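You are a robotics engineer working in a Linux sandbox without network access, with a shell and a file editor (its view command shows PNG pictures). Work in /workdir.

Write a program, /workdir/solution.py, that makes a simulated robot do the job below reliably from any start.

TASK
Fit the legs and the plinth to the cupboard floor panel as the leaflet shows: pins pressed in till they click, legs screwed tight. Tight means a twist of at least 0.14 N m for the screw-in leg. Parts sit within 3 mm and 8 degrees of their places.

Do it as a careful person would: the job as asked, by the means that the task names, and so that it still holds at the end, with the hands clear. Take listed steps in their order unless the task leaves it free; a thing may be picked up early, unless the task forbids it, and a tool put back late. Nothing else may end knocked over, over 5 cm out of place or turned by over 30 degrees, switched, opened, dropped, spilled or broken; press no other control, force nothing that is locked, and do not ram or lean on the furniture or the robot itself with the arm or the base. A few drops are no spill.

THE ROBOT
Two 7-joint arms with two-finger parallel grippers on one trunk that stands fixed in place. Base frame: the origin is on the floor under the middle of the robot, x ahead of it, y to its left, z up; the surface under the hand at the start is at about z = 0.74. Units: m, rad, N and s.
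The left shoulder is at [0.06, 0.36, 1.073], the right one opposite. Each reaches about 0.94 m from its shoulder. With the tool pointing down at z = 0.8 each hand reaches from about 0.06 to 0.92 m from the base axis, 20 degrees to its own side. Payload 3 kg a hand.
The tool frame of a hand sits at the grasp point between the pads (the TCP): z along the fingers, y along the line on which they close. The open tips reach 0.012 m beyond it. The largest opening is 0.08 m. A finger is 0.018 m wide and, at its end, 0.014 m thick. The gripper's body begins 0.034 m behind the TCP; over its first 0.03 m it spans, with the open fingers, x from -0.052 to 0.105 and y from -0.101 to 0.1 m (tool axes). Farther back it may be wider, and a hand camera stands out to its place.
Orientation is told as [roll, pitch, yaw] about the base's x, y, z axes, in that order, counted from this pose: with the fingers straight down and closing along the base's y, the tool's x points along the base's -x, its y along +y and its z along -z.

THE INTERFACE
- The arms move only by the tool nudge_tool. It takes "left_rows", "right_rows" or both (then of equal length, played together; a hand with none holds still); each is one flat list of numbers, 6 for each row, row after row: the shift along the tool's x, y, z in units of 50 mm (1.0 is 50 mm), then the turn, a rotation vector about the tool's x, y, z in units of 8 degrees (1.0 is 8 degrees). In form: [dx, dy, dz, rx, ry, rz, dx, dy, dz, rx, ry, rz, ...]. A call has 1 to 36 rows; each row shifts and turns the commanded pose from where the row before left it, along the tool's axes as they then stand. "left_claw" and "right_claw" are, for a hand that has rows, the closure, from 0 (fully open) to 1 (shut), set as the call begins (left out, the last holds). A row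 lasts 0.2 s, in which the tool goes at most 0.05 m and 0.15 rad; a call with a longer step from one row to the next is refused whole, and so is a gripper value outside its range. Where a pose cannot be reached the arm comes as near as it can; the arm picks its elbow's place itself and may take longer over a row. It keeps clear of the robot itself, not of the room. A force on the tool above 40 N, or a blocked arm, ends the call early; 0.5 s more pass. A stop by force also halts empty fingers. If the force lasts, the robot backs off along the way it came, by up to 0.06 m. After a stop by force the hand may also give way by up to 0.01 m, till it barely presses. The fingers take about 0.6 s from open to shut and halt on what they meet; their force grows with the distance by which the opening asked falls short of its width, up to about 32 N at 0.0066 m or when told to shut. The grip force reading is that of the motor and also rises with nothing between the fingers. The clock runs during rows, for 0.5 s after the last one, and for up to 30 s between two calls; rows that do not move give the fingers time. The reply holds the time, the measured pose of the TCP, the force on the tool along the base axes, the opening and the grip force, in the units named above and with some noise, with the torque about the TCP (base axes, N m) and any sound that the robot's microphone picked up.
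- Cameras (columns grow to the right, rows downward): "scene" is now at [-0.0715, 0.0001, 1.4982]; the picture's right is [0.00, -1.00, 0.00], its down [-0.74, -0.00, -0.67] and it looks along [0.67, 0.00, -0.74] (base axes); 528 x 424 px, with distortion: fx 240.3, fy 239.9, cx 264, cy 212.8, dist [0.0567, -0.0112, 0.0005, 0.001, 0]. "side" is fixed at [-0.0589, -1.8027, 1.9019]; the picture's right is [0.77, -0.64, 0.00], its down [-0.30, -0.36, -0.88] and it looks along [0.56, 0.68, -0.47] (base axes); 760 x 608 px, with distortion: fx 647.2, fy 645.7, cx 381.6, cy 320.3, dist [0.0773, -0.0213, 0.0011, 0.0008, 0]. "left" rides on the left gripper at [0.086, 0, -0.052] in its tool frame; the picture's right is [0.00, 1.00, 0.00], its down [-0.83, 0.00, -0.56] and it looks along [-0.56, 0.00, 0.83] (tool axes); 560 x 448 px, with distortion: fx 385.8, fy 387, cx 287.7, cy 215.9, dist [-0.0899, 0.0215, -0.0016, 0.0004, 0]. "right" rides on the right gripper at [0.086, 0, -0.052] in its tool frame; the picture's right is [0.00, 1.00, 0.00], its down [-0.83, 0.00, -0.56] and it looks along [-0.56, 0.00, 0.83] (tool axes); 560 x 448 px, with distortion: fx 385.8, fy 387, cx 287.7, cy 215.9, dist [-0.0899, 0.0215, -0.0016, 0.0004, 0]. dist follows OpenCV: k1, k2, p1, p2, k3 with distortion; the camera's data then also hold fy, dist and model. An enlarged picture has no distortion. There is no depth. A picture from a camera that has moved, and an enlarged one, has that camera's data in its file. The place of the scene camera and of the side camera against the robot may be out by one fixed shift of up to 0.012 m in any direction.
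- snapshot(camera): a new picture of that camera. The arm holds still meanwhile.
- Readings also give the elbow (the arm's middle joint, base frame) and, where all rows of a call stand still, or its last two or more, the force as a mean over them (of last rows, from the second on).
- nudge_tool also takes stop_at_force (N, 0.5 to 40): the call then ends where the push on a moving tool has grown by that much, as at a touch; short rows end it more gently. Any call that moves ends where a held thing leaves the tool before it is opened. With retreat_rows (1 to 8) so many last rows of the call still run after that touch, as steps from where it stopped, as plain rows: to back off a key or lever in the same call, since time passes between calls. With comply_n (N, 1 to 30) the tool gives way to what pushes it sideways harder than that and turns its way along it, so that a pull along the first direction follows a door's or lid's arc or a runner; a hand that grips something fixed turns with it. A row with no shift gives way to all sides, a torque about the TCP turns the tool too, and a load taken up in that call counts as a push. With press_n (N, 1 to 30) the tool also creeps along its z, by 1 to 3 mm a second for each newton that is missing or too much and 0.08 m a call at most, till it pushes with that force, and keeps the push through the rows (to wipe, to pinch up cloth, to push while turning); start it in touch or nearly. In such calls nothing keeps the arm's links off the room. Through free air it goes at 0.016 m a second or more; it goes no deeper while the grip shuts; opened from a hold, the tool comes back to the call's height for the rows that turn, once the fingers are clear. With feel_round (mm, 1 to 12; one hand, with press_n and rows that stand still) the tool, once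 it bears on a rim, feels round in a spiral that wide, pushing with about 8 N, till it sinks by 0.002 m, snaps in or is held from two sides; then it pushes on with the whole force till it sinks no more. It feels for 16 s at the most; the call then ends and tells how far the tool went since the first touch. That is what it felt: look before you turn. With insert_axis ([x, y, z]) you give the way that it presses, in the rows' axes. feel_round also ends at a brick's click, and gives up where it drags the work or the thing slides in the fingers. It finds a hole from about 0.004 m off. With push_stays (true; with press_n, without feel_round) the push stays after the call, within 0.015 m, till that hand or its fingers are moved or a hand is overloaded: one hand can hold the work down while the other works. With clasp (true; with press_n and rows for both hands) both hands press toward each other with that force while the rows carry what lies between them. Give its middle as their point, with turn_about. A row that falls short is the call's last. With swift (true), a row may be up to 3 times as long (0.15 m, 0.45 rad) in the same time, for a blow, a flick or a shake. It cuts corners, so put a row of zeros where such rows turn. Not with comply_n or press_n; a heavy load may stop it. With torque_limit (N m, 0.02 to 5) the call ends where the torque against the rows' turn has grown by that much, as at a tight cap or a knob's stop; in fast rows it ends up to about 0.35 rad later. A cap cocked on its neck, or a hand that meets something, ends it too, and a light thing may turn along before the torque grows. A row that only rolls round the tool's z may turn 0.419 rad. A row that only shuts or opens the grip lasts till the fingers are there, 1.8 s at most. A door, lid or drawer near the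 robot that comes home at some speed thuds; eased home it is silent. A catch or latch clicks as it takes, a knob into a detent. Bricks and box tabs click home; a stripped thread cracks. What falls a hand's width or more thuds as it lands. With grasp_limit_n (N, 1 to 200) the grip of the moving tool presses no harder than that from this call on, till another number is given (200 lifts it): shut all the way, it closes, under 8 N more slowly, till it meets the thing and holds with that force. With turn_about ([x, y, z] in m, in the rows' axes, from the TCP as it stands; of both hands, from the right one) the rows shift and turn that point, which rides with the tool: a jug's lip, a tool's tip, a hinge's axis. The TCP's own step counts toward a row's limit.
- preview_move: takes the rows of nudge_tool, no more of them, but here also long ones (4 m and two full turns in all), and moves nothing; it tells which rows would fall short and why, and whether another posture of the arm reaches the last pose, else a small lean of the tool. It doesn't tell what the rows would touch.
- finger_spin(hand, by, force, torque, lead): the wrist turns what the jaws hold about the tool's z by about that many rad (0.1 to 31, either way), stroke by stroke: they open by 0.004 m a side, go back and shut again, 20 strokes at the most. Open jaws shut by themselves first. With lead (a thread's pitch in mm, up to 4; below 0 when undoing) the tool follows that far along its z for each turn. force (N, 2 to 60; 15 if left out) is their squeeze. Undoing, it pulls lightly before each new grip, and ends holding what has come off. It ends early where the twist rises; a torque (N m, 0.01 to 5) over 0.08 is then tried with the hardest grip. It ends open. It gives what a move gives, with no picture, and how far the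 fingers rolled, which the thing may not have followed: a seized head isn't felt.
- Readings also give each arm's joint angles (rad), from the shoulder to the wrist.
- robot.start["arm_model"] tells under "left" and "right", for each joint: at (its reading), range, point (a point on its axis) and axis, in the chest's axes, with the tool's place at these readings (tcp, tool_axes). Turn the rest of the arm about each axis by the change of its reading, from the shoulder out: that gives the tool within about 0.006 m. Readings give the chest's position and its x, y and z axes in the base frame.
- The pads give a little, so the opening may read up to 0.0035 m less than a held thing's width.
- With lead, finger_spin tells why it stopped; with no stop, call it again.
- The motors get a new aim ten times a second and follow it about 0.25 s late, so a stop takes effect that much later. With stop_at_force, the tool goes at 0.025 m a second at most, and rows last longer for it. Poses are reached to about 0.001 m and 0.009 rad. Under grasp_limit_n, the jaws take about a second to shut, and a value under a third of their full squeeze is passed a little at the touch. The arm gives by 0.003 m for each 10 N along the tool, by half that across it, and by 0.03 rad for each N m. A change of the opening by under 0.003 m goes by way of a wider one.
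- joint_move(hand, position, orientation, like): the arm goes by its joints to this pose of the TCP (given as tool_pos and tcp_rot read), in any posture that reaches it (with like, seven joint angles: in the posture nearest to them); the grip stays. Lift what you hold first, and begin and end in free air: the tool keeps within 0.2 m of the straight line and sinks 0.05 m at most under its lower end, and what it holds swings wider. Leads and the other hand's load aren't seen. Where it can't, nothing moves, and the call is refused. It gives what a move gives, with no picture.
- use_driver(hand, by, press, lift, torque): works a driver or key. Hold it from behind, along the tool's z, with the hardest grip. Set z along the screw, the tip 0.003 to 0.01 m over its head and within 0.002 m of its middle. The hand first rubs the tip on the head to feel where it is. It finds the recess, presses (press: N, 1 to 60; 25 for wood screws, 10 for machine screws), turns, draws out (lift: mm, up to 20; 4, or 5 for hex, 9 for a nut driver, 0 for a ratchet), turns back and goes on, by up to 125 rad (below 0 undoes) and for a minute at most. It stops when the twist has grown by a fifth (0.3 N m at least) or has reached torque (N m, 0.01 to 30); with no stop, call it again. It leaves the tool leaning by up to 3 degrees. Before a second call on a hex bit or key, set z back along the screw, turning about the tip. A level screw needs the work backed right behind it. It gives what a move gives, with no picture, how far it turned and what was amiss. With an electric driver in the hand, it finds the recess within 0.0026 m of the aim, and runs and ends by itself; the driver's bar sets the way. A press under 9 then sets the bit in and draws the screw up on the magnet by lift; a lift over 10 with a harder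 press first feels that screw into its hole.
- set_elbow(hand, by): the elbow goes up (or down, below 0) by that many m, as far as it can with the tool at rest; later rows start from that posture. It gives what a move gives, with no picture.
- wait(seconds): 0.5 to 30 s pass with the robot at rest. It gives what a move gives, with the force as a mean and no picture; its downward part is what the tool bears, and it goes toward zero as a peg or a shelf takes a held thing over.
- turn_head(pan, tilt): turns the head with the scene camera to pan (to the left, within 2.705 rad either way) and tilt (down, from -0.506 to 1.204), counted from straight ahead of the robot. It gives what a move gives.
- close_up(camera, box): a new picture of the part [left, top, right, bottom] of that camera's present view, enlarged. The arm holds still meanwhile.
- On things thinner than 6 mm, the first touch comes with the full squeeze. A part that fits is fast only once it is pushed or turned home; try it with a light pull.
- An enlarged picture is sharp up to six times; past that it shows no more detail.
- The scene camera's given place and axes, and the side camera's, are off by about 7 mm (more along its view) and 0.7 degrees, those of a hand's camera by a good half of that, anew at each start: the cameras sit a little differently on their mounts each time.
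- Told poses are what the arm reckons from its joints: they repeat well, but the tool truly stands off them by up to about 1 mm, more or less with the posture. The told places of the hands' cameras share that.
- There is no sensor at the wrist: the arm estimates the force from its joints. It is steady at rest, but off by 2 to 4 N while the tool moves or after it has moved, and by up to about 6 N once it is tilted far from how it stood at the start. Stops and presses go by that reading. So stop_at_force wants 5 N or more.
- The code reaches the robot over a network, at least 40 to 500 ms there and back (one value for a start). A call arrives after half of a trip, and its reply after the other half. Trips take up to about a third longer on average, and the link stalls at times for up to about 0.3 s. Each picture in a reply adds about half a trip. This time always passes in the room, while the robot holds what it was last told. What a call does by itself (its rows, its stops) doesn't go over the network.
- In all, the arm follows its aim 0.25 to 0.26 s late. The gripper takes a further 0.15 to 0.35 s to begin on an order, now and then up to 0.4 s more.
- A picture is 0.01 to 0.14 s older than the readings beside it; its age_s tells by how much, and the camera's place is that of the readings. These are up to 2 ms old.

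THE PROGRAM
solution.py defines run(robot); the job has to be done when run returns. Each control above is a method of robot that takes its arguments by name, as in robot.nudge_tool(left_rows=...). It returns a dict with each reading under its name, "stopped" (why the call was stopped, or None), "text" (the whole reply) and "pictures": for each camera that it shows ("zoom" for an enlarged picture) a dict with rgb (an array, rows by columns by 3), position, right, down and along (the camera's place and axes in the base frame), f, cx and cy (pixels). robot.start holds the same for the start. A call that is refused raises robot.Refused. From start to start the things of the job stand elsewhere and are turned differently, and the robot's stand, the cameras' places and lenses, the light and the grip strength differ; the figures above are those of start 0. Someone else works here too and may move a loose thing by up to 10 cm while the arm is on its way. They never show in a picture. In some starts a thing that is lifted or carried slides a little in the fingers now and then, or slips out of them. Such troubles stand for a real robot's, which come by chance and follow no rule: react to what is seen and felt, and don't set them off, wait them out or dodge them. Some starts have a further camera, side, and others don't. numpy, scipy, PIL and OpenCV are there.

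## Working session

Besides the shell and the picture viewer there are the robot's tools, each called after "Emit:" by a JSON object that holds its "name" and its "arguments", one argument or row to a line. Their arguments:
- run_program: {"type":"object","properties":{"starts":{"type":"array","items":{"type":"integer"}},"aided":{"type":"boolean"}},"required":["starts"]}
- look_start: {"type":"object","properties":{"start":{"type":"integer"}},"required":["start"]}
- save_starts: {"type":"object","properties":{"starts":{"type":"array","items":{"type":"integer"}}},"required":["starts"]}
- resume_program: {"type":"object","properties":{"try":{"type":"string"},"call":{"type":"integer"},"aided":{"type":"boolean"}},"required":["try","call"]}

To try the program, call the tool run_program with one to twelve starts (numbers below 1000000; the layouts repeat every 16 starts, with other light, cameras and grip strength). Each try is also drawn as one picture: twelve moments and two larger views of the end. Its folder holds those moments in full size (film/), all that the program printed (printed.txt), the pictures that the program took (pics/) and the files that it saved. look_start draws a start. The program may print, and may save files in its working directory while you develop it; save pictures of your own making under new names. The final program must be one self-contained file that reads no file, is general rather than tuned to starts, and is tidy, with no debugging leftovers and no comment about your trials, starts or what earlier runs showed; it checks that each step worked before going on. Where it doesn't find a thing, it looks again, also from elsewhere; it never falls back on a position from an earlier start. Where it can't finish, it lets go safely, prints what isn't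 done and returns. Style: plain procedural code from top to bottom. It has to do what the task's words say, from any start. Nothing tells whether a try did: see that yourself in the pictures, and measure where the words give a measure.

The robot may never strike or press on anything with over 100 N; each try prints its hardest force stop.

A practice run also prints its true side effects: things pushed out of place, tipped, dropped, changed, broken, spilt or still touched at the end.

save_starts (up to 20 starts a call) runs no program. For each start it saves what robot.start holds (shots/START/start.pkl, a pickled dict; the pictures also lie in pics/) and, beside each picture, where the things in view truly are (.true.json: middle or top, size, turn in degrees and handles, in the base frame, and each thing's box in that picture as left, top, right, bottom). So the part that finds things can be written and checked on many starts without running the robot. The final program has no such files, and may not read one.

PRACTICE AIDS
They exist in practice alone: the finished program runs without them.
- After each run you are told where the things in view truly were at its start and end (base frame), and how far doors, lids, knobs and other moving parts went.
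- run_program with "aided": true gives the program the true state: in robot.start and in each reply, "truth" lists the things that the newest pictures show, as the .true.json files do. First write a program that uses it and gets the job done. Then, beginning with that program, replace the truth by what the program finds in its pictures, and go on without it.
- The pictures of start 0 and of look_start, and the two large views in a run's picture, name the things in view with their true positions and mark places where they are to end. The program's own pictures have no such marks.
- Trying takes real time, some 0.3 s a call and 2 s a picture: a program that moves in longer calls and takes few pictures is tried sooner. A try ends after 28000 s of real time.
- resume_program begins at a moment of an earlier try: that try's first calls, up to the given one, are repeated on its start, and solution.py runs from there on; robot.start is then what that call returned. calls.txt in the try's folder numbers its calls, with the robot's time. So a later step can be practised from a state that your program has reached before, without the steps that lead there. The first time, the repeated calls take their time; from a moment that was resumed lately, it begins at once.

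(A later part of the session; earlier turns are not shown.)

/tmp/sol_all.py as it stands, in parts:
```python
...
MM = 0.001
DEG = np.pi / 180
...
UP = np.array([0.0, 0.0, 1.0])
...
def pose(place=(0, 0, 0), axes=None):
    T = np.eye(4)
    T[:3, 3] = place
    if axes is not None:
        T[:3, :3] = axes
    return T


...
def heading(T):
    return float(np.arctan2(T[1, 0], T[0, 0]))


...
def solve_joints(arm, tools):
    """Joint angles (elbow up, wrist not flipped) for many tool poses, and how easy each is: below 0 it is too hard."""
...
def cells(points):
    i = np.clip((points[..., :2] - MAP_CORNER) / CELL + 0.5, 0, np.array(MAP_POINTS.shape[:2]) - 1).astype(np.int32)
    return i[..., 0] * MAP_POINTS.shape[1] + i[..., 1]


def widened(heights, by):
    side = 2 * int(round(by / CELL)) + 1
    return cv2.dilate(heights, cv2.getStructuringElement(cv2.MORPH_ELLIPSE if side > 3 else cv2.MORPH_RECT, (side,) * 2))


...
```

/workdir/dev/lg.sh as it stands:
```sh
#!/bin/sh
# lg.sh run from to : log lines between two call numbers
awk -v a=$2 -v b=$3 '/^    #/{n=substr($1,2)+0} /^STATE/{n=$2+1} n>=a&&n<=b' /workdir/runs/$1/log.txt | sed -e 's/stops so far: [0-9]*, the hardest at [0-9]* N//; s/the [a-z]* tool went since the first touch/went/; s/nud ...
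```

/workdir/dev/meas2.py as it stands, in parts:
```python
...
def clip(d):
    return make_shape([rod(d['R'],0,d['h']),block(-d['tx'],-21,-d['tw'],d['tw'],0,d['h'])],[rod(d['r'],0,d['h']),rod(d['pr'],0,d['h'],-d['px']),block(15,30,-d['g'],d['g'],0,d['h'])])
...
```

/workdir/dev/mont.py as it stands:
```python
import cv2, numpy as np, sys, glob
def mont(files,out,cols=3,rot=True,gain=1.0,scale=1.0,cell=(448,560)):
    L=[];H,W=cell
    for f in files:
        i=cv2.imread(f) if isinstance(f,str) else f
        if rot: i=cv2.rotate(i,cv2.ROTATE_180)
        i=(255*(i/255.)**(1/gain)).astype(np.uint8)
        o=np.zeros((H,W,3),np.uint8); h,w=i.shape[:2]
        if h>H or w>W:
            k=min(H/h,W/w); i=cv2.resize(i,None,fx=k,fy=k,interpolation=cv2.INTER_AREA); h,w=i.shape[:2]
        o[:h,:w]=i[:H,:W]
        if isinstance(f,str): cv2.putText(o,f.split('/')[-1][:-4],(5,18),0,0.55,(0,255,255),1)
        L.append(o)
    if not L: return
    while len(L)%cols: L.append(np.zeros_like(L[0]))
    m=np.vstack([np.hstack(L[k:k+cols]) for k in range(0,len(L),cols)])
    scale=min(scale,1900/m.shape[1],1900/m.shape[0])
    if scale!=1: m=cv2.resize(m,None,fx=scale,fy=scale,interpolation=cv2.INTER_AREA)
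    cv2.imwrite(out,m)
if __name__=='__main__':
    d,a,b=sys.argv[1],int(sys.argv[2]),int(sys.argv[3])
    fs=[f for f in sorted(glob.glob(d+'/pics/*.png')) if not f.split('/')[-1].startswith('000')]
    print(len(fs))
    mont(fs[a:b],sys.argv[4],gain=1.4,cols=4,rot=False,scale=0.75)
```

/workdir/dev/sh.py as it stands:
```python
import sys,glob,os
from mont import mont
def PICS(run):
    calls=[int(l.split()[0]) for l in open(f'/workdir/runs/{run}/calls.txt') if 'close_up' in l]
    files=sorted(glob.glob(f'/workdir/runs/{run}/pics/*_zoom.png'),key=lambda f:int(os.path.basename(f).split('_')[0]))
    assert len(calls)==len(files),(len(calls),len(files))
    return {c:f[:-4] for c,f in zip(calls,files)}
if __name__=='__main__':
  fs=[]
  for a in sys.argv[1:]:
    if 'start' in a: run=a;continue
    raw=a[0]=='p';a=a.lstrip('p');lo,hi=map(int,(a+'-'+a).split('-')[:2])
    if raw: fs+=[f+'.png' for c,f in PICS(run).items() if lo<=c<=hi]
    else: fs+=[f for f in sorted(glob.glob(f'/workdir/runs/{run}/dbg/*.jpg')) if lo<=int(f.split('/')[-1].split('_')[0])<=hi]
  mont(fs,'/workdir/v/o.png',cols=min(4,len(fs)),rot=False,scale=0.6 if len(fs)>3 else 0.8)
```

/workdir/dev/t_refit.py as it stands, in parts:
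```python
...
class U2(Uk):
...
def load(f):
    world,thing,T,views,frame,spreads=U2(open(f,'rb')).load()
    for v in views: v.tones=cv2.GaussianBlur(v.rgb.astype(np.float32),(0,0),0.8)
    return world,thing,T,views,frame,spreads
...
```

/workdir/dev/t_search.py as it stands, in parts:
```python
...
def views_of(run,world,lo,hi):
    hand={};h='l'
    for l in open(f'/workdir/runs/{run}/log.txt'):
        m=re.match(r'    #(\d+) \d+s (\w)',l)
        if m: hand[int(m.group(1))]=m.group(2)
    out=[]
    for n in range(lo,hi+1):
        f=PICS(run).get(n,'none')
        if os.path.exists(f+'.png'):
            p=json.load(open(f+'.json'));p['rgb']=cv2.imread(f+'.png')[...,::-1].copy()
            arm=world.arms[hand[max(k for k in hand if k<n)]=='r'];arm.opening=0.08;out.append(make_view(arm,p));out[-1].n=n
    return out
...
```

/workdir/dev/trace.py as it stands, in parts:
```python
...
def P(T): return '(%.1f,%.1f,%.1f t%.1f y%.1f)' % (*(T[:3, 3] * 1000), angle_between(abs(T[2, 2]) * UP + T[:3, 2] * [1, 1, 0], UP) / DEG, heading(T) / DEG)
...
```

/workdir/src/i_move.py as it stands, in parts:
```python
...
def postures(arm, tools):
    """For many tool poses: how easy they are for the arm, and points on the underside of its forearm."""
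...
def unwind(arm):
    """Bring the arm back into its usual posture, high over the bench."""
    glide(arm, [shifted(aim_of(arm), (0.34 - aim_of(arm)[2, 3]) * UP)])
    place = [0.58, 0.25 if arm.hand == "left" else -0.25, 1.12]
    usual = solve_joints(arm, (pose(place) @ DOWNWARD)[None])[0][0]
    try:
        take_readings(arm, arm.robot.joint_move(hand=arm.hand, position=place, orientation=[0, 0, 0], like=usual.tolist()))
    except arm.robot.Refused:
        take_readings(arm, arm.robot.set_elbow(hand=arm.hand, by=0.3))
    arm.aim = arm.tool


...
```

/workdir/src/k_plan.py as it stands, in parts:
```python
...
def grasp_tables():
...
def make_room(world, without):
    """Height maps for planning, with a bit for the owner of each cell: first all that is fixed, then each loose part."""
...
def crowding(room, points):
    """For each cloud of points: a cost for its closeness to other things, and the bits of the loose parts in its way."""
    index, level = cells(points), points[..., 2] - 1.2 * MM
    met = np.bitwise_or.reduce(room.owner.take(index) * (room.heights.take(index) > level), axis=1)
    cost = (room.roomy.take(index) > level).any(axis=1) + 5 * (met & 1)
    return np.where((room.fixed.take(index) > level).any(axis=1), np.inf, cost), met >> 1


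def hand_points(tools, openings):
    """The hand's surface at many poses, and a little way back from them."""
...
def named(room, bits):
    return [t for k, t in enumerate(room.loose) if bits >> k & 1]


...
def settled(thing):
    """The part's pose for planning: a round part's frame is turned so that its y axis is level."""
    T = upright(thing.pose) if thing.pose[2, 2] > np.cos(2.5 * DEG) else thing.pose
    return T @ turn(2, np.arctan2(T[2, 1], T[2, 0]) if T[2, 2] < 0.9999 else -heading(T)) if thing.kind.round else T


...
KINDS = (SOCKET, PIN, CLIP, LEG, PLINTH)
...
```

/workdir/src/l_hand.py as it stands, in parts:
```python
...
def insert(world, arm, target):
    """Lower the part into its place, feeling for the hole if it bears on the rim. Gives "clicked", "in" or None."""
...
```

```bash
cd /workdir/dev && export OMP_NUM_THREADS=1 OPENBLAS_NUM_THREADS=1 && cat > /tmp/b.py <<'E'
import sys; sys.path.insert(0,'/workdir/dev'); args=sys.argv[1:]; sys.argv=sys.argv[:1]
from t_refit import *
w=U2(open('/workdir/runs/%s.pkl'%args[0],'rb')).load(); w.grasps=grasp_tables()
kind={k.name:k for k in KINDS}[args[1]]
print('bench',P(w.arms[0].bench))
for t in w.things:
    if not t.fitted: print(t.kind.name,P(t.pose),end='; ')
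print()
thing=max([t for t in w.things if t.kind is kind and not t.fitted],key=lambda t:t.pose[0,3])
G=w.grasps[kind.name]; room=make_room(w,thing); start=settled(thing); tools=start@G.approach
lean=np.arccos(np.clip(-tools[:,2,2],-1,1)); ok=np.flatnonzero((G.cost<np.inf)&(lean<75*DEG))
c,b=crowding(room,hand_points(tools[ok],G.opening[ok]))
for k,arm in enumerate(w.arms):
    e,f=postures(arm,tools[ok]); J=solve_joints(arm,arm.bench@tools[ok])[0]
    cl=(f[...,2]-widened(room.fixed,10*MM).take(cells(f))).min(axis=1); cl2,met=crowding(room,f-np.float32(8*MM*UP))
    seen=set()
    for i in np.argsort(-cl):
        z=tools[ok[i],:3,2]; key=(round(lean[ok[i]]/DEG/5),round(np.arctan2(z[1],z[0])/DEG/10))
        if e[i]>-0.1 and c[i]<np.inf and key not in seen and len(seen)<16:
            seen.add(key); print(arm.hand,'lean %.0f az %.0f head %.0f w%.0f'%(lean[ok[i]]/DEG,np.arctan2(z[1],z[0])/DEG,heading(tools[ok[i]])/DEG,G.width[ok[i]]*1000),'ease %.2f clear %.0f'%(e[i],cl[i]*1000),c[i],[t.kind.name for t in named(room,b[i])],cl2[i],[t.kind.name for t in named(room,met[i])],np.array2string(J[i],precision=2))
E
python /tmp/b.py 021_start26/dbg/state298 pin; ls ../runs/021_start28/dbg | grep state | tail -4
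```

```text
bench (641.0,-19.7,758.7 t0.2 y0.1)
plinth (-59.5,259.4,-1.3 t0.1 y119.8); leg (31.8,-315.2,4.2 t0.7 y-5.8); leg (-130.8,-168.9,3.7 t0.3 y13.6); leg (-41.5,-217.9,8.8 t0.2 y127.0); leg (-161.0,1.1,5.1 t0.3 y-90.0); clip (145.3,214.2,-17.0 t0.2 y-177.0); clip (113.9,287.3,-17.1 t0.2 y-166.2); pin (255.0,-68.5,-1.5 t0.5 y43.7); 
right lean 30 az 0 head -0 w14 ease -0.07 clear 62 0.0 [] 0.0 [] [ 0.3   1.44  0.08  0.65 -0.41  0.59 -2.57]
right lean 30 az 10 head 10 w14 ease 0.01 clear 62 6.0 [] 0.0 [] [ 0.28  1.4   0.09  0.73 -0.28  0.51 -2.84]
right lean 60 az 0 head -0 w14 ease 0.06 clear 30 6.0 [] 1.0 ['leg'] [ 0.3   1.39 -0.05  0.78 -1.75  0.23 -1.19]
right lean 45 az -10 head -10 w14 ease 0.09 clear 22 1.0 [] 0.0 [] [ 0.31  1.37  0.03  0.81 -1.01  0.43 -1.83]
right lean 45 az 0 head -0 w14 ease 0.15 clear 14 0.0 [] 0.0 [] [ 0.3   1.36 -0.02  0.87 -0.9   0.25 -2.04]
right lean 60 az -10 head -10 w14 ease 0.11 clear 9 1.0 [] inf ['leg'] [ 0.32  1.37  0.01  0.83 -1.66  0.44 -1.22]
right lean 45 az 10 head 10 w14 ease 0.09 clear 8 0.0 [] inf [] [ 0.3   1.36 -0.05  0.93 -0.55  0.09 -2.47]
right lean 60 az -20 head -20 w14 ease 0.04 clear 4 6.0 [] 1.0 [] [ 0.36  1.41  0.05  0.76 -1.53  0.63 -1.27]
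state337.pkl
state364.pkl
state418.pkl
state473.pkl
```

```bash
cd /workdir/dev && export OMP_NUM_THREADS=1 OPENBLAS_NUM_THREADS=1 && python /tmp/b.py 021_start28/dbg/state364 clip; cd ..; grep -E "STOCK|ROUTE|FORGET|SETBACK" runs/021_start28/log.txt | cut -c1-420 | sed -n '1p;9,22p'
```

```text
bench (692.2,30.6,758.8 t0.0 y0.0)
plinth (154.8,0.1,-18.0 t0.2 y-0.0); leg (80.3,-239.8,21.2 t0.3 y60.0); leg (100.2,-340.5,5.2 t0.0 y60.0); leg (-131.7,-305.1,8.7 t0.2 y36.4); leg (-41.5,-305.1,8.7 t0.1 y-30.3); clip (247.0,196.9,-17.4 t0.3 y-28.1); 
STOCK True pl(154.8,0.1,-18.0 t0.2 y-0.0)0.89 le(-41.5,-218.1,8.8 t0.1 y-112.8)0.83 le(-131.5,-218.0,8.8 t0.1 y37.3)0.77 le(-131.7,-305.1,8.7 t0.2 y36.4)0.73 le(-41.5,-305.1,8.7 t0.1 y-30.3)0.65 so(-126.4,217.4,-1.9 t1.2 y-4.5)0.85 so(-18.4,304.2,-1.7 t1.5 y-2.5)0.84 so(-126.4,304.2,-1.5 t1.9 y4.7)0.83 so(120.8,302.3,-6.6 t0.2 y-171.2)0.82 cl(86.0,227.4,-17.0 t0.2 y177.4)0.94 cl(247.0,196.9,-17.4 t0.3 y-28.1)0.93 pi(
ROUTE leg (-41.5,-218.1,8.8 t0.1 y-112.8) right c4.2 tool (-41.5,-218.1,70.8 t0.0 y120.0) mis0 w54  PARK -> (80.0,-240.0,20.3 t0.0 y60.0) real 687 cpu 103
ROUTE leg (-131.5,-218.0,8.8 t0.1 y37.3) right c6.0 tool (-131.5,-218.0,70.8 t0.0 y130.0) mis0 w54  PARK -> (100.0,-340.0,4.3 t0.0 y60.0) real 727 cpu 109
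ROUTE pin (-98.5,-175.9,-10.9 t89.1 y-11.3) right c11.5 tool (-96.2,-165.3,-4.2 t0.9 y-102.2) mis89 w7  PARK -> (-160.0,-140.0,-10.0 t89.1 y-42.2) real 755 cpu 114
ROUTE pin (-159.6,-139.9,-11.1 t89.9 y138.3) right c6.3 tool (-167.8,-132.5,-4.6 t0.1 y137.7) mis90 w7 HAND  -> (-24.5,-105.0,4.7 t0.0 y-30.0) real 783 cpu 117
ROUTE clip (86.0,227.4,-17.0 t0.2 y177.4) left c0.8 tool (86.0,227.4,-2.9 t0.0 y137.4) mis0 w47   -> (-61.5,-105.0,5.5 t0.0 y0.0) real 860 cpu 120
ROUTE none [('clip', '(247.0,196.9,-17.4 t0.3 y-28.1)')]
STOCK True pl(154.9,0.0,-18.2 t0.2 y-0.0)0.93 le(101.6,-339.6,3.9 t0.2 y0.2)0.84 le(82.1,-239.7,19.5 t0.4 y-40.2)0.70 le(-41.5,-304.9,8.9 t0.1 y-18.3)0.62 le(-131.7,-304.9,9.0 t0.2 y-130.4)0.60 cl(247.1,197.0,-17.9 t0.2 y-28.1)0.93
ROUTE none [('clip', '(247.1,197.0,-17.9 t0.2 y-28.1)')]
STOCK True pl(155.0,0.1,-18.2 t0.2 y-0.0)0.91 le(101.4,-339.7,3.9 t0.2 y-55.6)0.84 le(82.2,-239.1,19.9 t0.6 y13.0)0.79 le(-131.5,-304.8,8.9 t0.4 y140.3)0.70 le(-41.7,-305.0,9.0 t0.2 y85.0)0.63 cl(247.1,196.8,-17.6 t0.4 y-28.0)0.93
ROUTE none [('clip', '(247.1,196.8,-17.6 t0.4 y-28.0)')]
STOCK True pl(154.9,-0.1,-17.9 t0.1 y-0.0)0.86 le(-41.6,-305.2,8.8 t0.1 y-8.2)0.82 le(82.4,-239.7,19.6 t0.4 y-98.2)0.77 le(101.3,-339.5,3.6 t0.4 y-51.8)0.76 le(-131.8,-304.9,8.8 t0.4 y54.8)0.66 cl(247.2,197.0,-17.6 t0.2 y-28.0)0.92
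```

```bash
cd /workdir; grep -E "STOCK|ROUTE|FORGET|SETBACK" runs/021_start27/log.txt | cut -c1-200 | sed -n '1p;12,22p'; ls runs/021_start27/film;  grep -E "STOCK|ROUTE|FORGET|SETBACK" runs/021_start30/log.txt | cut -c1-200 | sed -n '1p;8,26p'
```

```text
STOCK True pl(186.5,100.0,-17.7 t0.2 y179.0)0.86 le(83.5,-324.0,3.5 t0.5 y-45.6)0.87 le(-131.5,-218.3,8.9 t0.2 y58.9)0.83 le(-131.6,-304.9,8.4 t0.5 y66.6)0.81 le(-41.6,-305.0,8.5 t0.4 y88.5)0.77 so(-1
ROUTE leg (83.5,-324.0,3.5 t0.5 y-45.6) right c0.4 tool (83.5,-324.0,65.5 t0.0 y110.0) mis0 w54   -> (61.5,-105.0,34.2 t0.0 y70.0) real 770 cpu 101
ROUTE leg (-41.6,-305.0,8.5 t0.4 y88.5) right c0.4 tool (-41.6,-305.0,70.5 t0.0 y30.0) mis0 w54   -> (-61.5,-105.0,34.2 t0.0 y150.0) real 896 cpu 105
ROUTE leg (-131.5,-218.3,8.9 t0.2 y58.9) left c0.6 tool (-131.5,-218.3,70.9 t0.0 y-20.0) mis0 w54   -> (61.5,105.0,34.2 t0.0 y-160.0) real 1007 cpu 108
ROUTE leg (-131.6,-304.9,8.4 t0.5 y66.6) left c0.8 tool (-131.6,-304.9,70.4 t0.0 y-30.0) mis0 w54   -> (-61.5,105.0,34.2 t0.0 y-150.0) real 1084 cpu 110
ROUTE plinth (186.5,100.0,-17.7 t0.2 y179.0) left c0.2 tool (194.5,99.9,71.3 t0.0 y-91.0) mis0 w16   -> (-111.3,0.0,0.0 t0.0 y0.0) real 1179 cpu 112
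FORGET plinth (186.5,100.0,-17.7 t0.2 y179.0)
SETBACK a plinth isn't where it was
STOCK False 
STOCK False 
ROUTE none []
STOCK False 
00_0s.png
01_53s.png
02_99s.png
03_205s.png
04_293s.png
05_406s.png
06_564s.png
07_781s.png
08_1191s.png
09_1560s.png
10_1828s.png
11_2028s.png
STOCK True pl(154.8,0.0,-17.9 t0.1 y0.0)0.92 le(91.0,-340.6,3.7 t0.2 y-52.7)0.77 le(-138.6,-170.8,4.0 t0.3 y6.6)0.77 le(-131.8,-305.0,8.8 t0.5 y16.0)0.76 le(-41.7,-218.2,8.8 t0.3 y-72.1)0.67 so(62.6,1
ROUTE plinth (154.8,0.0,-17.9 t0.1 y0.0) left c7.1 tool (146.8,-0.0,71.1 t0.0 y90.0) mis0 w16  PARK -> (-59.6,259.4,-1.2 t0.0 y120.0) real 636 cpu 100
ROUTE pin (209.8,-80.5,-1.6 t1.3 y2.1) right c4.0 tool (207.4,-81.4,16.1 t15.0 y20.0) mis14 w13   -> (-24.5,105.0,4.7 t0.0 y-10.0) real 669 cpu 104
ROUTE leg (-41.7,-218.2,8.8 t0.3 y-72.1) right c3.9 tool (-41.7,-218.2,70.8 t0.0 y-20.0) mis0 w54  PARK -> (-160.0,-0.0,4.3 t0.0 y-90.0) real 756 cpu 110
ROUTE leg (-138.6,-170.8,4.0 t0.3 y6.6) right c4.0 tool (-138.6,-170.8,66.0 t0.0 y-140.0) mis0 w54  PARK -> (140.0,-220.0,4.3 t0.0 y-90.0) real 785 cpu 113
ROUTE pin (-70.4,-163.9,-2.0 t0.8 y42.2) right c1.6 tool (-70.4,-163.9,14.0 t0.0 y-70.0) mis0 w13   -> (-24.5,-105.0,4.7 t0.0 y60.0) real 806 cpu 115
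ROUTE clip (184.7,237.2,-17.4 t0.1 y131.8) left c0.3 tool (184.7,237.2,-3.3 t0.0 y121.8) mis0 w47   -> (-61.5,105.0,5.5 t0.0 y0.0) real 838 cpu 117
ROUTE clip (105.9,301.4,-17.2 t0.1 y-11.5) left c3.1 tool (108.2,302.6,-0.9 t15.0 y-151.5) mis14 w47   -> (-61.5,-105.0,5.5 t0.0 y0.0) real 870 cpu 118
ROUTE leg (91.0,-340.6,3.7 t0.2 y-52.7) right c0.1 tool (91.0,-340.6,65.7 t0.0 y90.0) mis0 w54   -> (61.5,-105.0,34.2 t0.0 y90.0) real 901 cpu 122
ROUTE leg (138.5,-219.4,5.6 t0.9 y-91.6) right c0.1 tool (138.5,-219.4,67.6 t0.0 y-10.0) mis0 w54   -> (-61.5,-105.0,34.2 t0.0 y-170.0) real 989 cpu 125
FORGET leg (141.2,-221.0,5.6 t0.2 y-0.1)
SETBACK a leg isn't where it was
STOCK True le(178.3,-298.7,-0.0 t79.8 y28.3)0.81
ROUTE leg (-131.8,-305.0,8.8 t0.5 y16.0) right c0.2 tool (-131.8,-305.0,70.8 t0.0 y0.0) mis0 w54   -> (-61.5,-105.0,34.2 t0.0 y-180.0) real 1008 cpu 129
ROUTE leg (-159.8,-0.7,5.3 t0.2 y-90.3) left c0.2 tool (-159.8,-0.7,67.3 t0.0 y-40.0) mis0 w54   -> (61.5,105.0,34.2 t0.0 y-140.0) real 1103 cpu 131
ROUTE leg (178.3,-298.7,-0.0 t79.8 y28.3) right c6.4 tool (168.4,-279.2,5.8 t10.9 y-66.4) mis75 w31 HAND  -> (-61.5,105.0,34.2 t0.0 y0.0) real 1182 cpu 135
ROUTE plinth (-59.0,259.7,-1.0 t0.1 y120.0) left c0.2 tool (-55.0,252.8,88.0 t0.0 y-150.0) mis0 w16   -> (-111.3,0.0,0.0 t0.0 y0.0) real 1293 cpu 138
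FORGET plinth (-59.0,259.7,-1.0 t0.1 y120.0)
SETBACK a plinth isn't where it was
STOCK False 
```

```bash
cd /workdir; dev/lg.sh 021_start27 420 432 200; dev/lg.sh 021_start30 528 540 200; cd dev; python sh.py 021_start27 p423-431
```

```text
#420 1244s l rows=1 (-61.5,104.7,108.2 t0.7 y179.6) F [1.1 0.9 0.6] o54.8 
INSERT in
#421 1320s l finger by=31 force=20 torque=0.25 lead=4 (-62.4,104.6,97.0 t1.0 y48.7) F [0.3 2.4 0.1] o70.5 fingers rolled: 18.623 | strokes: 8 | stopped: the twist at the wrist rose to the torque asked
 refit leg grade 0.64 (-61.0,105.3,34.3 t0.3 y-149.4) moved [-0.6 -0. 0.1 -0. -0.2 0.6]
 refit leg grade 0.62 (-61.2,105.3,34.2 t0.8 y-150.1) moved [-0.5 -0.1 -4. -0.6 0.5 -0.1]
 refit leg grade 0.50 (-61.3,104.7,38.8 t1.1 y-149.6) moved [-0.2 0.4 -3.4 0.4 1. 0.4]
 refit leg grade 0.35 (-60.9,105.5,44.5 t1.8 y-150.0) moved [-0.5 -0.5 -1.7 -1.4 -1.2 -0.1]
SEATED True leg [-0.6 -0. 0.1 -0. -0.2 0.6]
#423 1323s l rows=2 claw=0.13 (-62.4,104.6,97.0 t1.0 y48.7) F [0.9 1.9 0.2] o70.5 
#424 1325s l rows=6 (-63.3,104.7,141.6 t1.0 y48.7) F [ 0.8 1.6 -1.1] o70.5 
STATE 424
ROUTE plinth (186.5,100.0,-17.7 t0.2 y179.0) left c0.2 tool (194.5,99.9,71.3 t0.0 y-91.0) mis0 w16 -> (-111.3,0.0,0.0 t0.0 y0.0) real 1179 cpu 112
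#425 1333s l rows=32 claw=0.71 (194.0,99.5,185.9 t0.1 y-90.8) F [ 0.7 2.3 -0.8] o22.7 
 refit plinth grade 0.14 (186.9,98.2,-17.8 t0.1 y178.8) moved [ 0.4 -1.7 -0.1 -0.1 0. -0.2]
FORGET plinth (186.5,100.0,-17.7 t0.2 y179.0)
SETBACK a plinth isn't where it was
#427 1336s r wait seconds=0.5 (-240.2,-550.4,289.1 t0.4 y-179.7) F [ 0.1 -0.2 0.1] o70.2 
#428 1338s l rows=5 (193.8,99.6,231.1 t0.1 y-91.0) F [0.8 1.4 0.1] o22.7 
#429 1339s r wait seconds=0.5 (-240.2,-550.3,289.1 t0.4 y-179.7) F [ 0.9 -1.8 0.1] o70.2 
#430 1348s l rows=36 claw=0.0 (261.4,143.6,326.0 t12.5 y30.2) F [ 0.8 2.3 -0.9] o79.9 
#432 1355s l rows=22 claw=0.0 (110.3,143.5,326.9 t12.0 y149.9) F [ 1.2 2.6 -2.1] o79.9 
#528 1294s l rows=2 (-62.4,105.1,109.0 t0.2 y179.8) F [1.4 0. 0.5] o69.7 
#529 1367s l finger by=31 force=20 torque=0.25 lead=4 (-62.5,104.5,98.8 t0.3 y47.5) F [ 1. -1.3 -0.3] o69.9 fingers rolled: 18.902 | strokes: 8 | stopped: the twist at the wrist rose to the torque ask
 refit leg grade 0.79 (-61.1,105.1,34.7 t0.6 y-0.0) moved [ 0.4 0.1 0.5 0.3 0.5 -0. ]
 refit leg grade 0.79 (-61.1,105.1,34.7 t0.6 y-0.1) moved [ 0.4 0.1 -3.5 0.3 0.5 -0.1]
 refit leg grade 0.55 (-60.9,105.2,41.4 t1.1 y0.0) moved [ 0.6 0.4 -0.8 1.1 -0.2 0. ]
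 refit leg grade 0.54 (-60.4,105.5,44.8 t1.2 y0.1) moved [ 0.8 0.6 -1.4 0.2 1.2 0.1]
SEATED True leg [ 0.4 0.1 0.5 0.3 0.5 -0. ]
#531 1369s l rows=2 claw=0.13 (-62.5,104.5,98.7 t0.2 y47.5) F [ 0.9 -1.3 -0.3] o69.9 
#532 1371s l rows=6 (-63.2,104.4,143.0 t0.2 y47.5) F [ 1.7 -1.9 0.4] o69.9 
STATE 532
ROUTE plinth (-59.0,259.7,-1.0 t0.1 y120.0) left c0.2 tool (-55.0,252.8,88.0 t0.0 y-150.0) mis0 w16 -> (-111.3,0.0,0.0 t0.0 y0.0) real 1293 cpu 138
#533 1377s l rows=25 claw=0.71 (-55.1,252.7,202.5 t0.2 y-149.8) F [ 1.1 -0.2 0.5] o23.4 
 refit plinth grade 0.06 (-58.0,261.2,-0.9 t0.1 y120.3) moved [ 0.8 1.5 0.1 0.1 -0.1 0.2]
FORGET plinth (-59.0,259.7,-1.0 t0.1 y120.0)
SETBACK a plinth isn't where it was
#535 1378s r wait seconds=0.5 (-243.7,-448.2,291.5 t0.2 y179.9) F [-0.1 0.2 1.3] o47.8 
#536 1380s l rows=5 (-55.1,252.8,247.5 t0.2 y-149.8) F [ 0.7 -1.8 0.1] o23.4 
#537 1381s r wait seconds=0.5 (-243.7,-448.2,291.5 t0.2 y179.9) F [-1. 0.5 0.5] o47.8 
#538 1388s l rows=28 claw=0.0 (16.6,304.0,325.6 t12.0 y30.0) F [ 0.4 -0.5 -0.2] o79.6 
#540 1394s l rows=22 claw=0.0 (-135.2,304.3,325.2 t12.2 y149.8) F [ 0.7 -0.6 0.6] o79.6 
```

View /workdir/v/o.png

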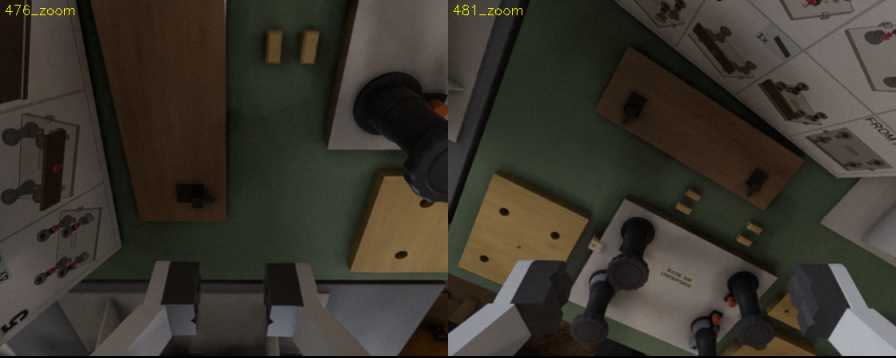

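```bash
cd /workdir/dev; cat sh.py; ls ../runs/021_start27/pics | head -4; cat ../runs/021_start27/pics/476_zoom.json | head -c 600; cat > seen.py <<'E'
# seen.py run x y z (bench mm) size from to : crops of all pictures that show a place
import sys,json,glob,re,numpy as np,cv2
run=sys.argv[1];p=np.array([float(a) for a in sys.argv[2:5]])/1000;size=float(sys.argv[5])/1000;a,b=int(sys.argv[6]),int(sys.argv[7])
l=[x for x in open(f'/workdir/runs/{run}/log.txt') if x.startswith('CAL')][0]
v=[float(x) for x in re.findall(r'-?\d+\.\d+',l.split('(')[1])];yaw=np.radians(v[4])
P=np.array(v[:3])/1000+[p[0]*np.cos(yaw)-p[1]*np.sin(yaw),p[0]*np.sin(yaw)+p[1]*np.cos(yaw),p[2]]
calls=[int(x.split()[0]) for x in open(f'/workdir/runs/{run}/calls.txt') if 'close_up' in x]
times={int(x.split()[0]):x.split()[1] for x in open(f'/workdir/runs/{run}/calls.txt') if x[0].isdigit()}
zs=sorted(glob.glob(f'/workdir/runs/{run}/pics/*_zoom.png'),key=lambda f:int(f.split('/')[-1].split('_')[0]));tiles=[]
for c,f in zip(calls,zs):
    if not a<=c<=b: continue
    j=json.load(open(f[:-3]+'json'));d=P-j['position'];z=d@j['along']
    if z<0.03: continue
    u,w=j['f']*(d@j['right'])/z+j['cx'],j['f']*(d@j['down'])/z+j['cy'];im=cv2.imread(f);r=j['f']*size/z/2
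    if not(-r*.3<u<im.shape[1]+r*.3 and -r*.3<w<im.shape[0]+r*.3): continue
    t=cv2.warpAffine(im,np.array([[80/r,0,80-80/r*u],[0,80/r,80-80/r*w]]),(160,160));t=(255*(t/255.)**.7).astype(np.uint8)
    cv2.putText(t,'%d %ss'%(c,times[c].split('.')[0]),(2,12),0,.42,(0,255,255));tiles.append(t)
tiles=tiles[::len(tiles)//32+1];tiles+=[tiles[0]*0]*(-len(tiles)%8)
cv2.imwrite('/workdir/v/o.png',np.vstack([np.hstack(tiles[i:i+8]) for i in range(0,len(tiles),8)]))
E
python seen.py 021_start27 195 100 30 300 45 430
```

```text
import sys,glob,os
from mont import mont
def PICS(run):
    calls=[int(l.split()[0]) for l in open(f'/workdir/runs/{run}/calls.txt') if 'close_up' in l]
    files=sorted(glob.glob(f'/workdir/runs/{run}/pics/*_zoom.png'),key=lambda f:int(os.path.basename(f).split('_')[0]))
    assert len(calls)==len(files),(len(calls),len(files))
    return {c:f[:-4] for c,f in zip(calls,files)}
if __name__=='__main__':
  fs=[]
  for a in sys.argv[1:]:
    if 'start' in a: run=a;continue
    raw=a[0]=='p';a=a.lstrip('p');lo,hi=map(int,(a+'-'+a).split('-')[:2])
    if raw: fs+=[f+'.png' for c,f in PICS(run).items() if lo<=c<=hi]
    else: fs+=[f for f in sorted(glob.glob(f'/workdir/runs/{run}/dbg/*.jpg')) if lo<=int(f.split('/')[-1].split('_')[0])<=hi]
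  mont(fs,'/workdir/v/o.png',cols=min(4,len(fs)),rot=False,scale=0.6 if len(fs)>3 else 0.8)
000_left.json
000_left.png
000_right.json
000_right.png
{"position": [0.7846, 0.1435, 0.9974], "right": [-0.9999, 0.0184, 0.0033], "down": [0.0171, 0.8278, 0.5608], "along": [0.0076, 0.5608, -0.8279], "f": 357.5, "cx": 288.5, "cy": 213.1, "age_s": 0.023}
```

View /workdir/v/o.png

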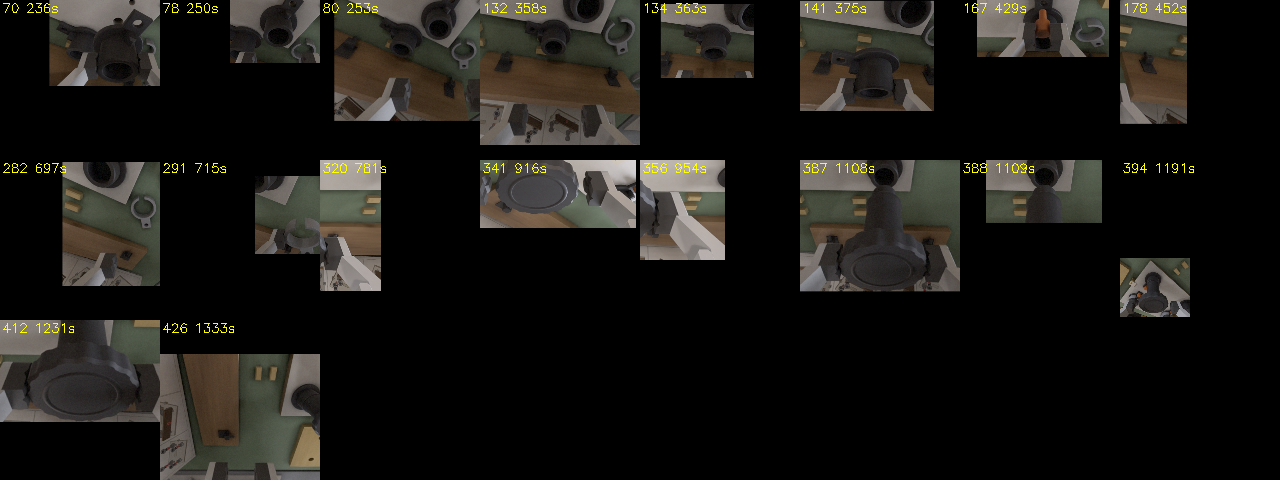

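```bash
cd /workdir/dev; python sh.py 021_start27 p132 p282 p320 p341 p344-346 p356 p374-376 p387 p397-399; dev/lg.sh 2>/dev/null; ../dev/lg.sh 021_start27 325 342 170 | grep -v refit
```

```text
#325 790s r rows=2 (63.2,-104.8,123.5 t0.7 y179.8) F [-0.4 -1.3 0.1] o54.8 
#326 792s r rows=7 saf=7 (63.2,-103.8,117.2 t0.7 y179.8) F [-0.3 -0.5 -1.7] o54.8 STOP row 6
#327 810s r rows=3 press_n=14 feel_round=2.5 (60.3,-104.2,110.0 t0.6 y-179.0) F [ 1.2 -2. 5.5] o54.8 went: [-0.0031, 0.0, 0.0002] 
 held at (58.3,-104.9,47.3 t0.3 y71.0)
#328 812s r rows=3 press_n=6 (60.7,-103.9,109.9 t0.5 y-180.0) F [ 2.3 -2. 7.3] o54.8 
 held at (58.4,-104.7,47.2 t0.4 y70.1)
#329 813s r rows=1 (60.1,-104.0,110.2 t0.7 y-180.0) F [ 2.4 -3.1 4.4] o54.8 
#330 814s r rows=1 (60.0,-103.9,110.2 t0.7 y-180.0) F [ 3.1 -2.9 1.8] o54.8 
INSERT in
#331 816s r rows=1 claw=0.12 (58.6,-103.5,109.4 t0.6 y-180.0) F [ 1.5 -1.1 -1. ] o69.9 
#332 817s r rows=2 (53.1,-103.4,97.5 t0.1 y-180.0) F [-0.7 -0.1 0.1] o69.9 
#333 818s r rows=2 (57.6,-104.7,110.2 t0.1 y-180.0) F [-0.2 -0.4 -1.7] o69.9 
#334 820s r rows=2 (57.6,-104.6,110.1 t0.1 y-180.0) F [-0.6 -0.8 -0.7] o69.9 
#335 821s r rows=2 (57.7,-104.4,109.2 t0.1 y-180.0) F [ 0.3 -1.3 -0.9] o69.9 
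#336 887s r finger by=31 force=20 torque=0.25 lead=4 (61.1,-103.9,100.3 t0.4 y89.9) F [-0.1 -0.2 0.3] o69.9 fingers rolled: 17.279 | strokes: 7 [ 0.8 0.7 -0.2 1.5 0.2 0.9
#338 889s r rows=1 claw=0.12 (61.1,-103.9,100.3 t0.4 y89.9) F [-0.4 -0.4 0.4] o69.9 
#339 891s r rows=2 (61.2,-104.8,98.0 t0.1 y89.9) F [ 1.4 -0.9 0. ] o69.9 
#340 916s r finger by=31 force=20 torque=0.25 lead=4 (61.3,-105.0,98.0 t0.6 y-131.7) F [ 0.1 -1.9 -1.6] o69.4 fingers rolled: 1.623 | strokes: 3 | stopped: the twist at t
SEATED True leg [-0.7 0.6 0.6 -0.1 -0.2 -0. ]
#342 918s r rows=2 claw=0.13 (61.3,-105.0,98.0 t0.6 y-131.7) F [ 1.2 -2. -1.2] o69.4 
```

View /workdir/v/o.png

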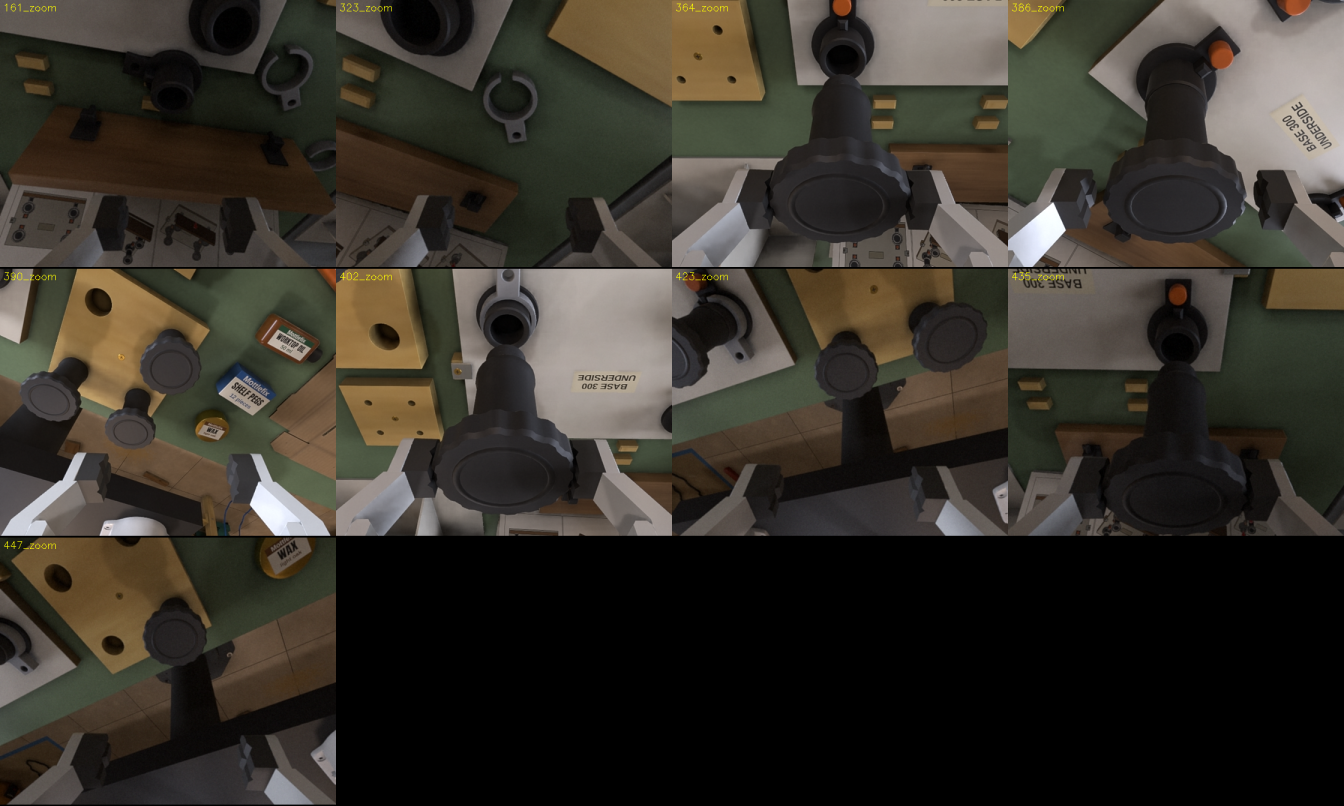

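```bash
cd /workdir/dev; python seen.py 021_start30 -59 260 40 340 226 536; python - <<'E'
import cv2,numpy as np
a=cv2.imread('/workdir/v/o.png');fs=['021_start27/film/07_781s','021_start27/film/08_1191s','021_start27/film/09_1560s']
import glob
fs=['/workdir/runs/'+f+'.png' for f in fs]
b=np.hstack([cv2.resize(cv2.imread(f)[110:270,200:413],(426,320),interpolation=cv2.INTER_CUBIC) for f in fs]);b=np.pad(b,((0,0),(0,1280-b.shape[1]),(0,0)))
cv2.imwrite('/workdir/v/o.png',np.vstack([a,b]))
E
ls ../runs/021_start30/film
```

```text
00_0s.png
01_46s.png
02_100s.png
03_186s.png
04_268s.png
05_373s.png
06_593s.png
07_817s.png
08_1128s.png
09_1367s.png
10_1696s.png
11_1942s.png
```

View /workdir/v/o.png

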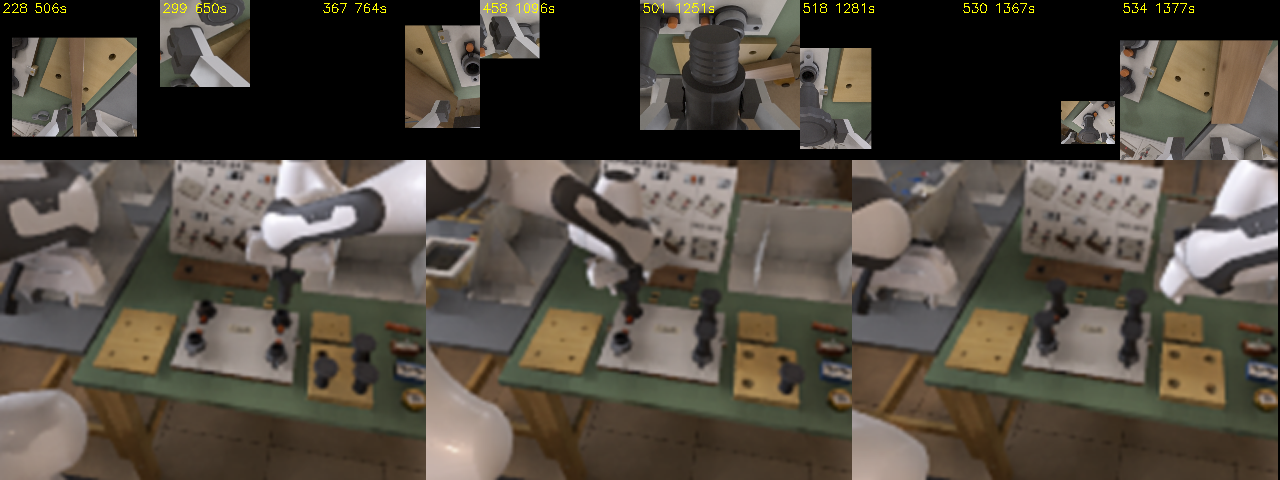

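```bash
cd /workdir/dev; python - <<'E'
import cv2,numpy as np,glob
rows=[]
for run,box in (('021_start27',(120,240,220,380)),('021_start30',(140,290,170,370))):
    fs=sorted(glob.glob(f'/workdir/runs/{run}/film/*.png'));fs=fs[:6] if '27' in run else fs[5:11]
    t=[cv2.putText(cv2.resize(cv2.imread(f)[box[0]:box[1],box[2]:box[3]],(426,320),interpolation=cv2.INTER_CUBIC),f.split('/')[-1],(2,14),0,.5,(0,255,255)) for f in fs]
    rows+=[np.hstack(t[:3]),np.hstack(t[3:])]
cv2.imwrite('/workdir/v/o.png',cv2.resize(np.vstack(rows),None,fx=.85,fy=.85))
E
```

```text
(no output)
```

View /workdir/v/o.png

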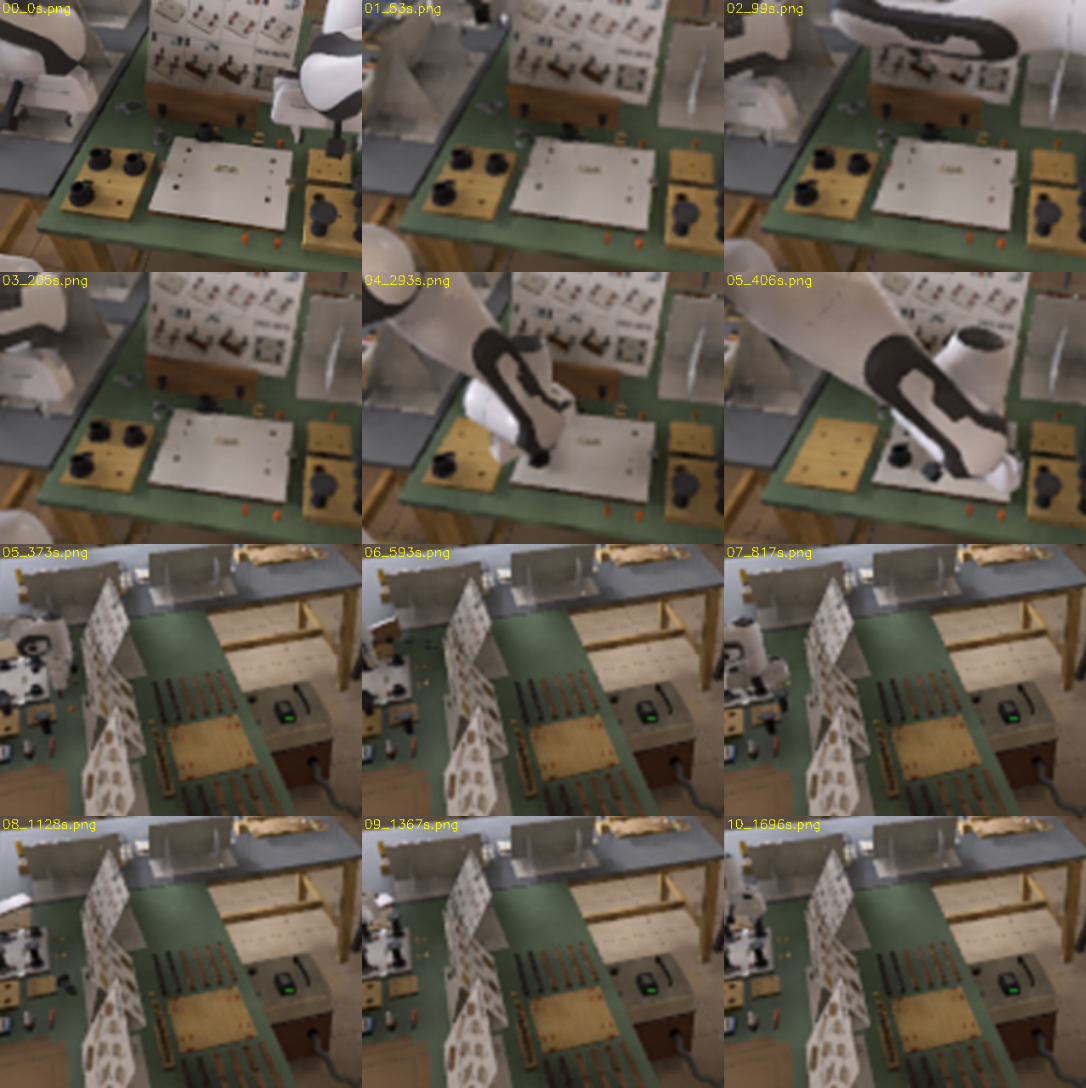

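```bash
cd /workdir/dev; ../dev/lg.sh 021_start27 130 142 190 | grep -v "^ refit"; ../dev/lg.sh 021_start27 280 292 190 | grep -v "^ refit";  python sh.py 021_start27 p132-134 p141 p178 p282-284 p291
```

```text
STATE 130
ROUTE socket (119.9,74.7,-2.3 t9.8 y-100.4) left c1.7 tool (123.6,74.5,30.3 t5.5 y-170.9) mis14 w38 -> (61.5,-105.0,0.7 t0.0 y180.0) real 493 cpu 79
#131 358s l rows=22 claw=0.44 (118.4,73.2,145.3 t5.6 y-170.6) F [1.4 0.4 0.3] o44.8 
#133 363s l rows=6 saf=12 (121.4,72.3,75.0 t4.4 y-170.1) F [0.6 1.2 0.3] o44.8 
#135 366s l rows=2 (121.4,72.3,75.0 t4.4 y-170.1) F [0.5 1. 0.6] o44.8 
#136 368s l rows=4 saf=9 (123.5,73.8,38.2 t4.0 y-170.2) F [1.7 0.9 1.2] o44.8 
#137 370s l rows=2 saf=9 (124.2,74.2,29.7 t4.0 y-170.2) F [1. 1. 0.1] o44.8 
#138 371s l rows=1 claw=1.0 (124.2,74.2,29.7 t4.0 y-170.2) F [0.3 0.6 0.1] o36.7 
#139 374s l rows=5 saf=16 (123.1,72.9,61.4 t4.0 y-170.2) F [ 1.9 1.3 -1.4] o36.7 
#140 375s l rows=4 (122.8,73.1,91.5 t4.0 y-170.2) F [ 0.7 3.1 -1.6] o36.7 
 grip [ 7. 0.5 31.9] axis [-26.1 -0. -96.5]
#142 381s l rows=19 (60.0,-104.4,77.6 t15.4 y110.5) F [1.5 2.1 1.3] o36.7 
 grip [ 6.9 0.5 31.6] axis [-24.8 0. -96.9]
 lineup mouth (61.5,-105.0,0.7 t0.0 y180.0) seat (61.5,-105.0,0.7 t0.0 y180.0)
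STATE 280
ROUTE clip (98.9,183.6,-17.4 t0.1 y-143.6) left c7.5 tool (98.9,183.6,-3.3 t0.0 y-153.6) mis0 w47 -> (-61.5,-105.0,5.5 t0.0 y0.0) real 731 cpu 97
#281 697s l rows=29 claw=0.32 (99.6,183.3,112.4 t0.3 y-153.7) F [-0.6 0.5 0.9] o54.3 
#283 702s l rows=6 saf=12 (99.3,183.5,42.2 t0.2 y-153.7) F [1.2 0.4 1.7] o54.3 
#285 705s l rows=2 (99.4,183.6,42.3 t0.4 y-153.7) F [-1. 0. 0.9] o54.3 
#286 707s l rows=4 saf=9 (99.8,183.7,4.8 t0.4 y-153.7) F [1.7 0.3 0.5] o54.3 
#287 709s l rows=2 saf=9 (100.2,183.6,-2.7 t0.4 y-153.7) F [0.1 1.1 1.3] o54.3 
#288 711s l rows=1 claw=1.0 (100.0,183.6,-2.9 t0.4 y-153.7) F [0.2 1. 0.8] o46.2 
#289 713s l rows=5 saf=16 (99.4,183.4,28.8 t0.4 y-153.7) F [1.1 1.7 0.7] o46.2 
#290 715s l rows=4 (98.7,183.9,58.6 t0.4 y-153.7) F [ 1.2 -0.4 0.3] o46.2 
 grip [ 1.2 0.4 14. ] axis [ -0.2 -0.1 -100. ]
#292 724s l rows=34 (-62.4,-103.7,77.1 t0.2 y-10.6) F [-0.3 1.6 0.6] o46.2 
 grip [ 1.3 0.4 13.9] axis [ -0.7 -0.1 -100. ]
SEATED True socket [-0.1 -0.3 0.2 0.1 -0.2 -0. ]
 lineup mouth (-61.6,-105.3,5.5 t0.0 y-0.0) seat (-61.6,-105.3,5.5 t0.0 y-0.0)
```

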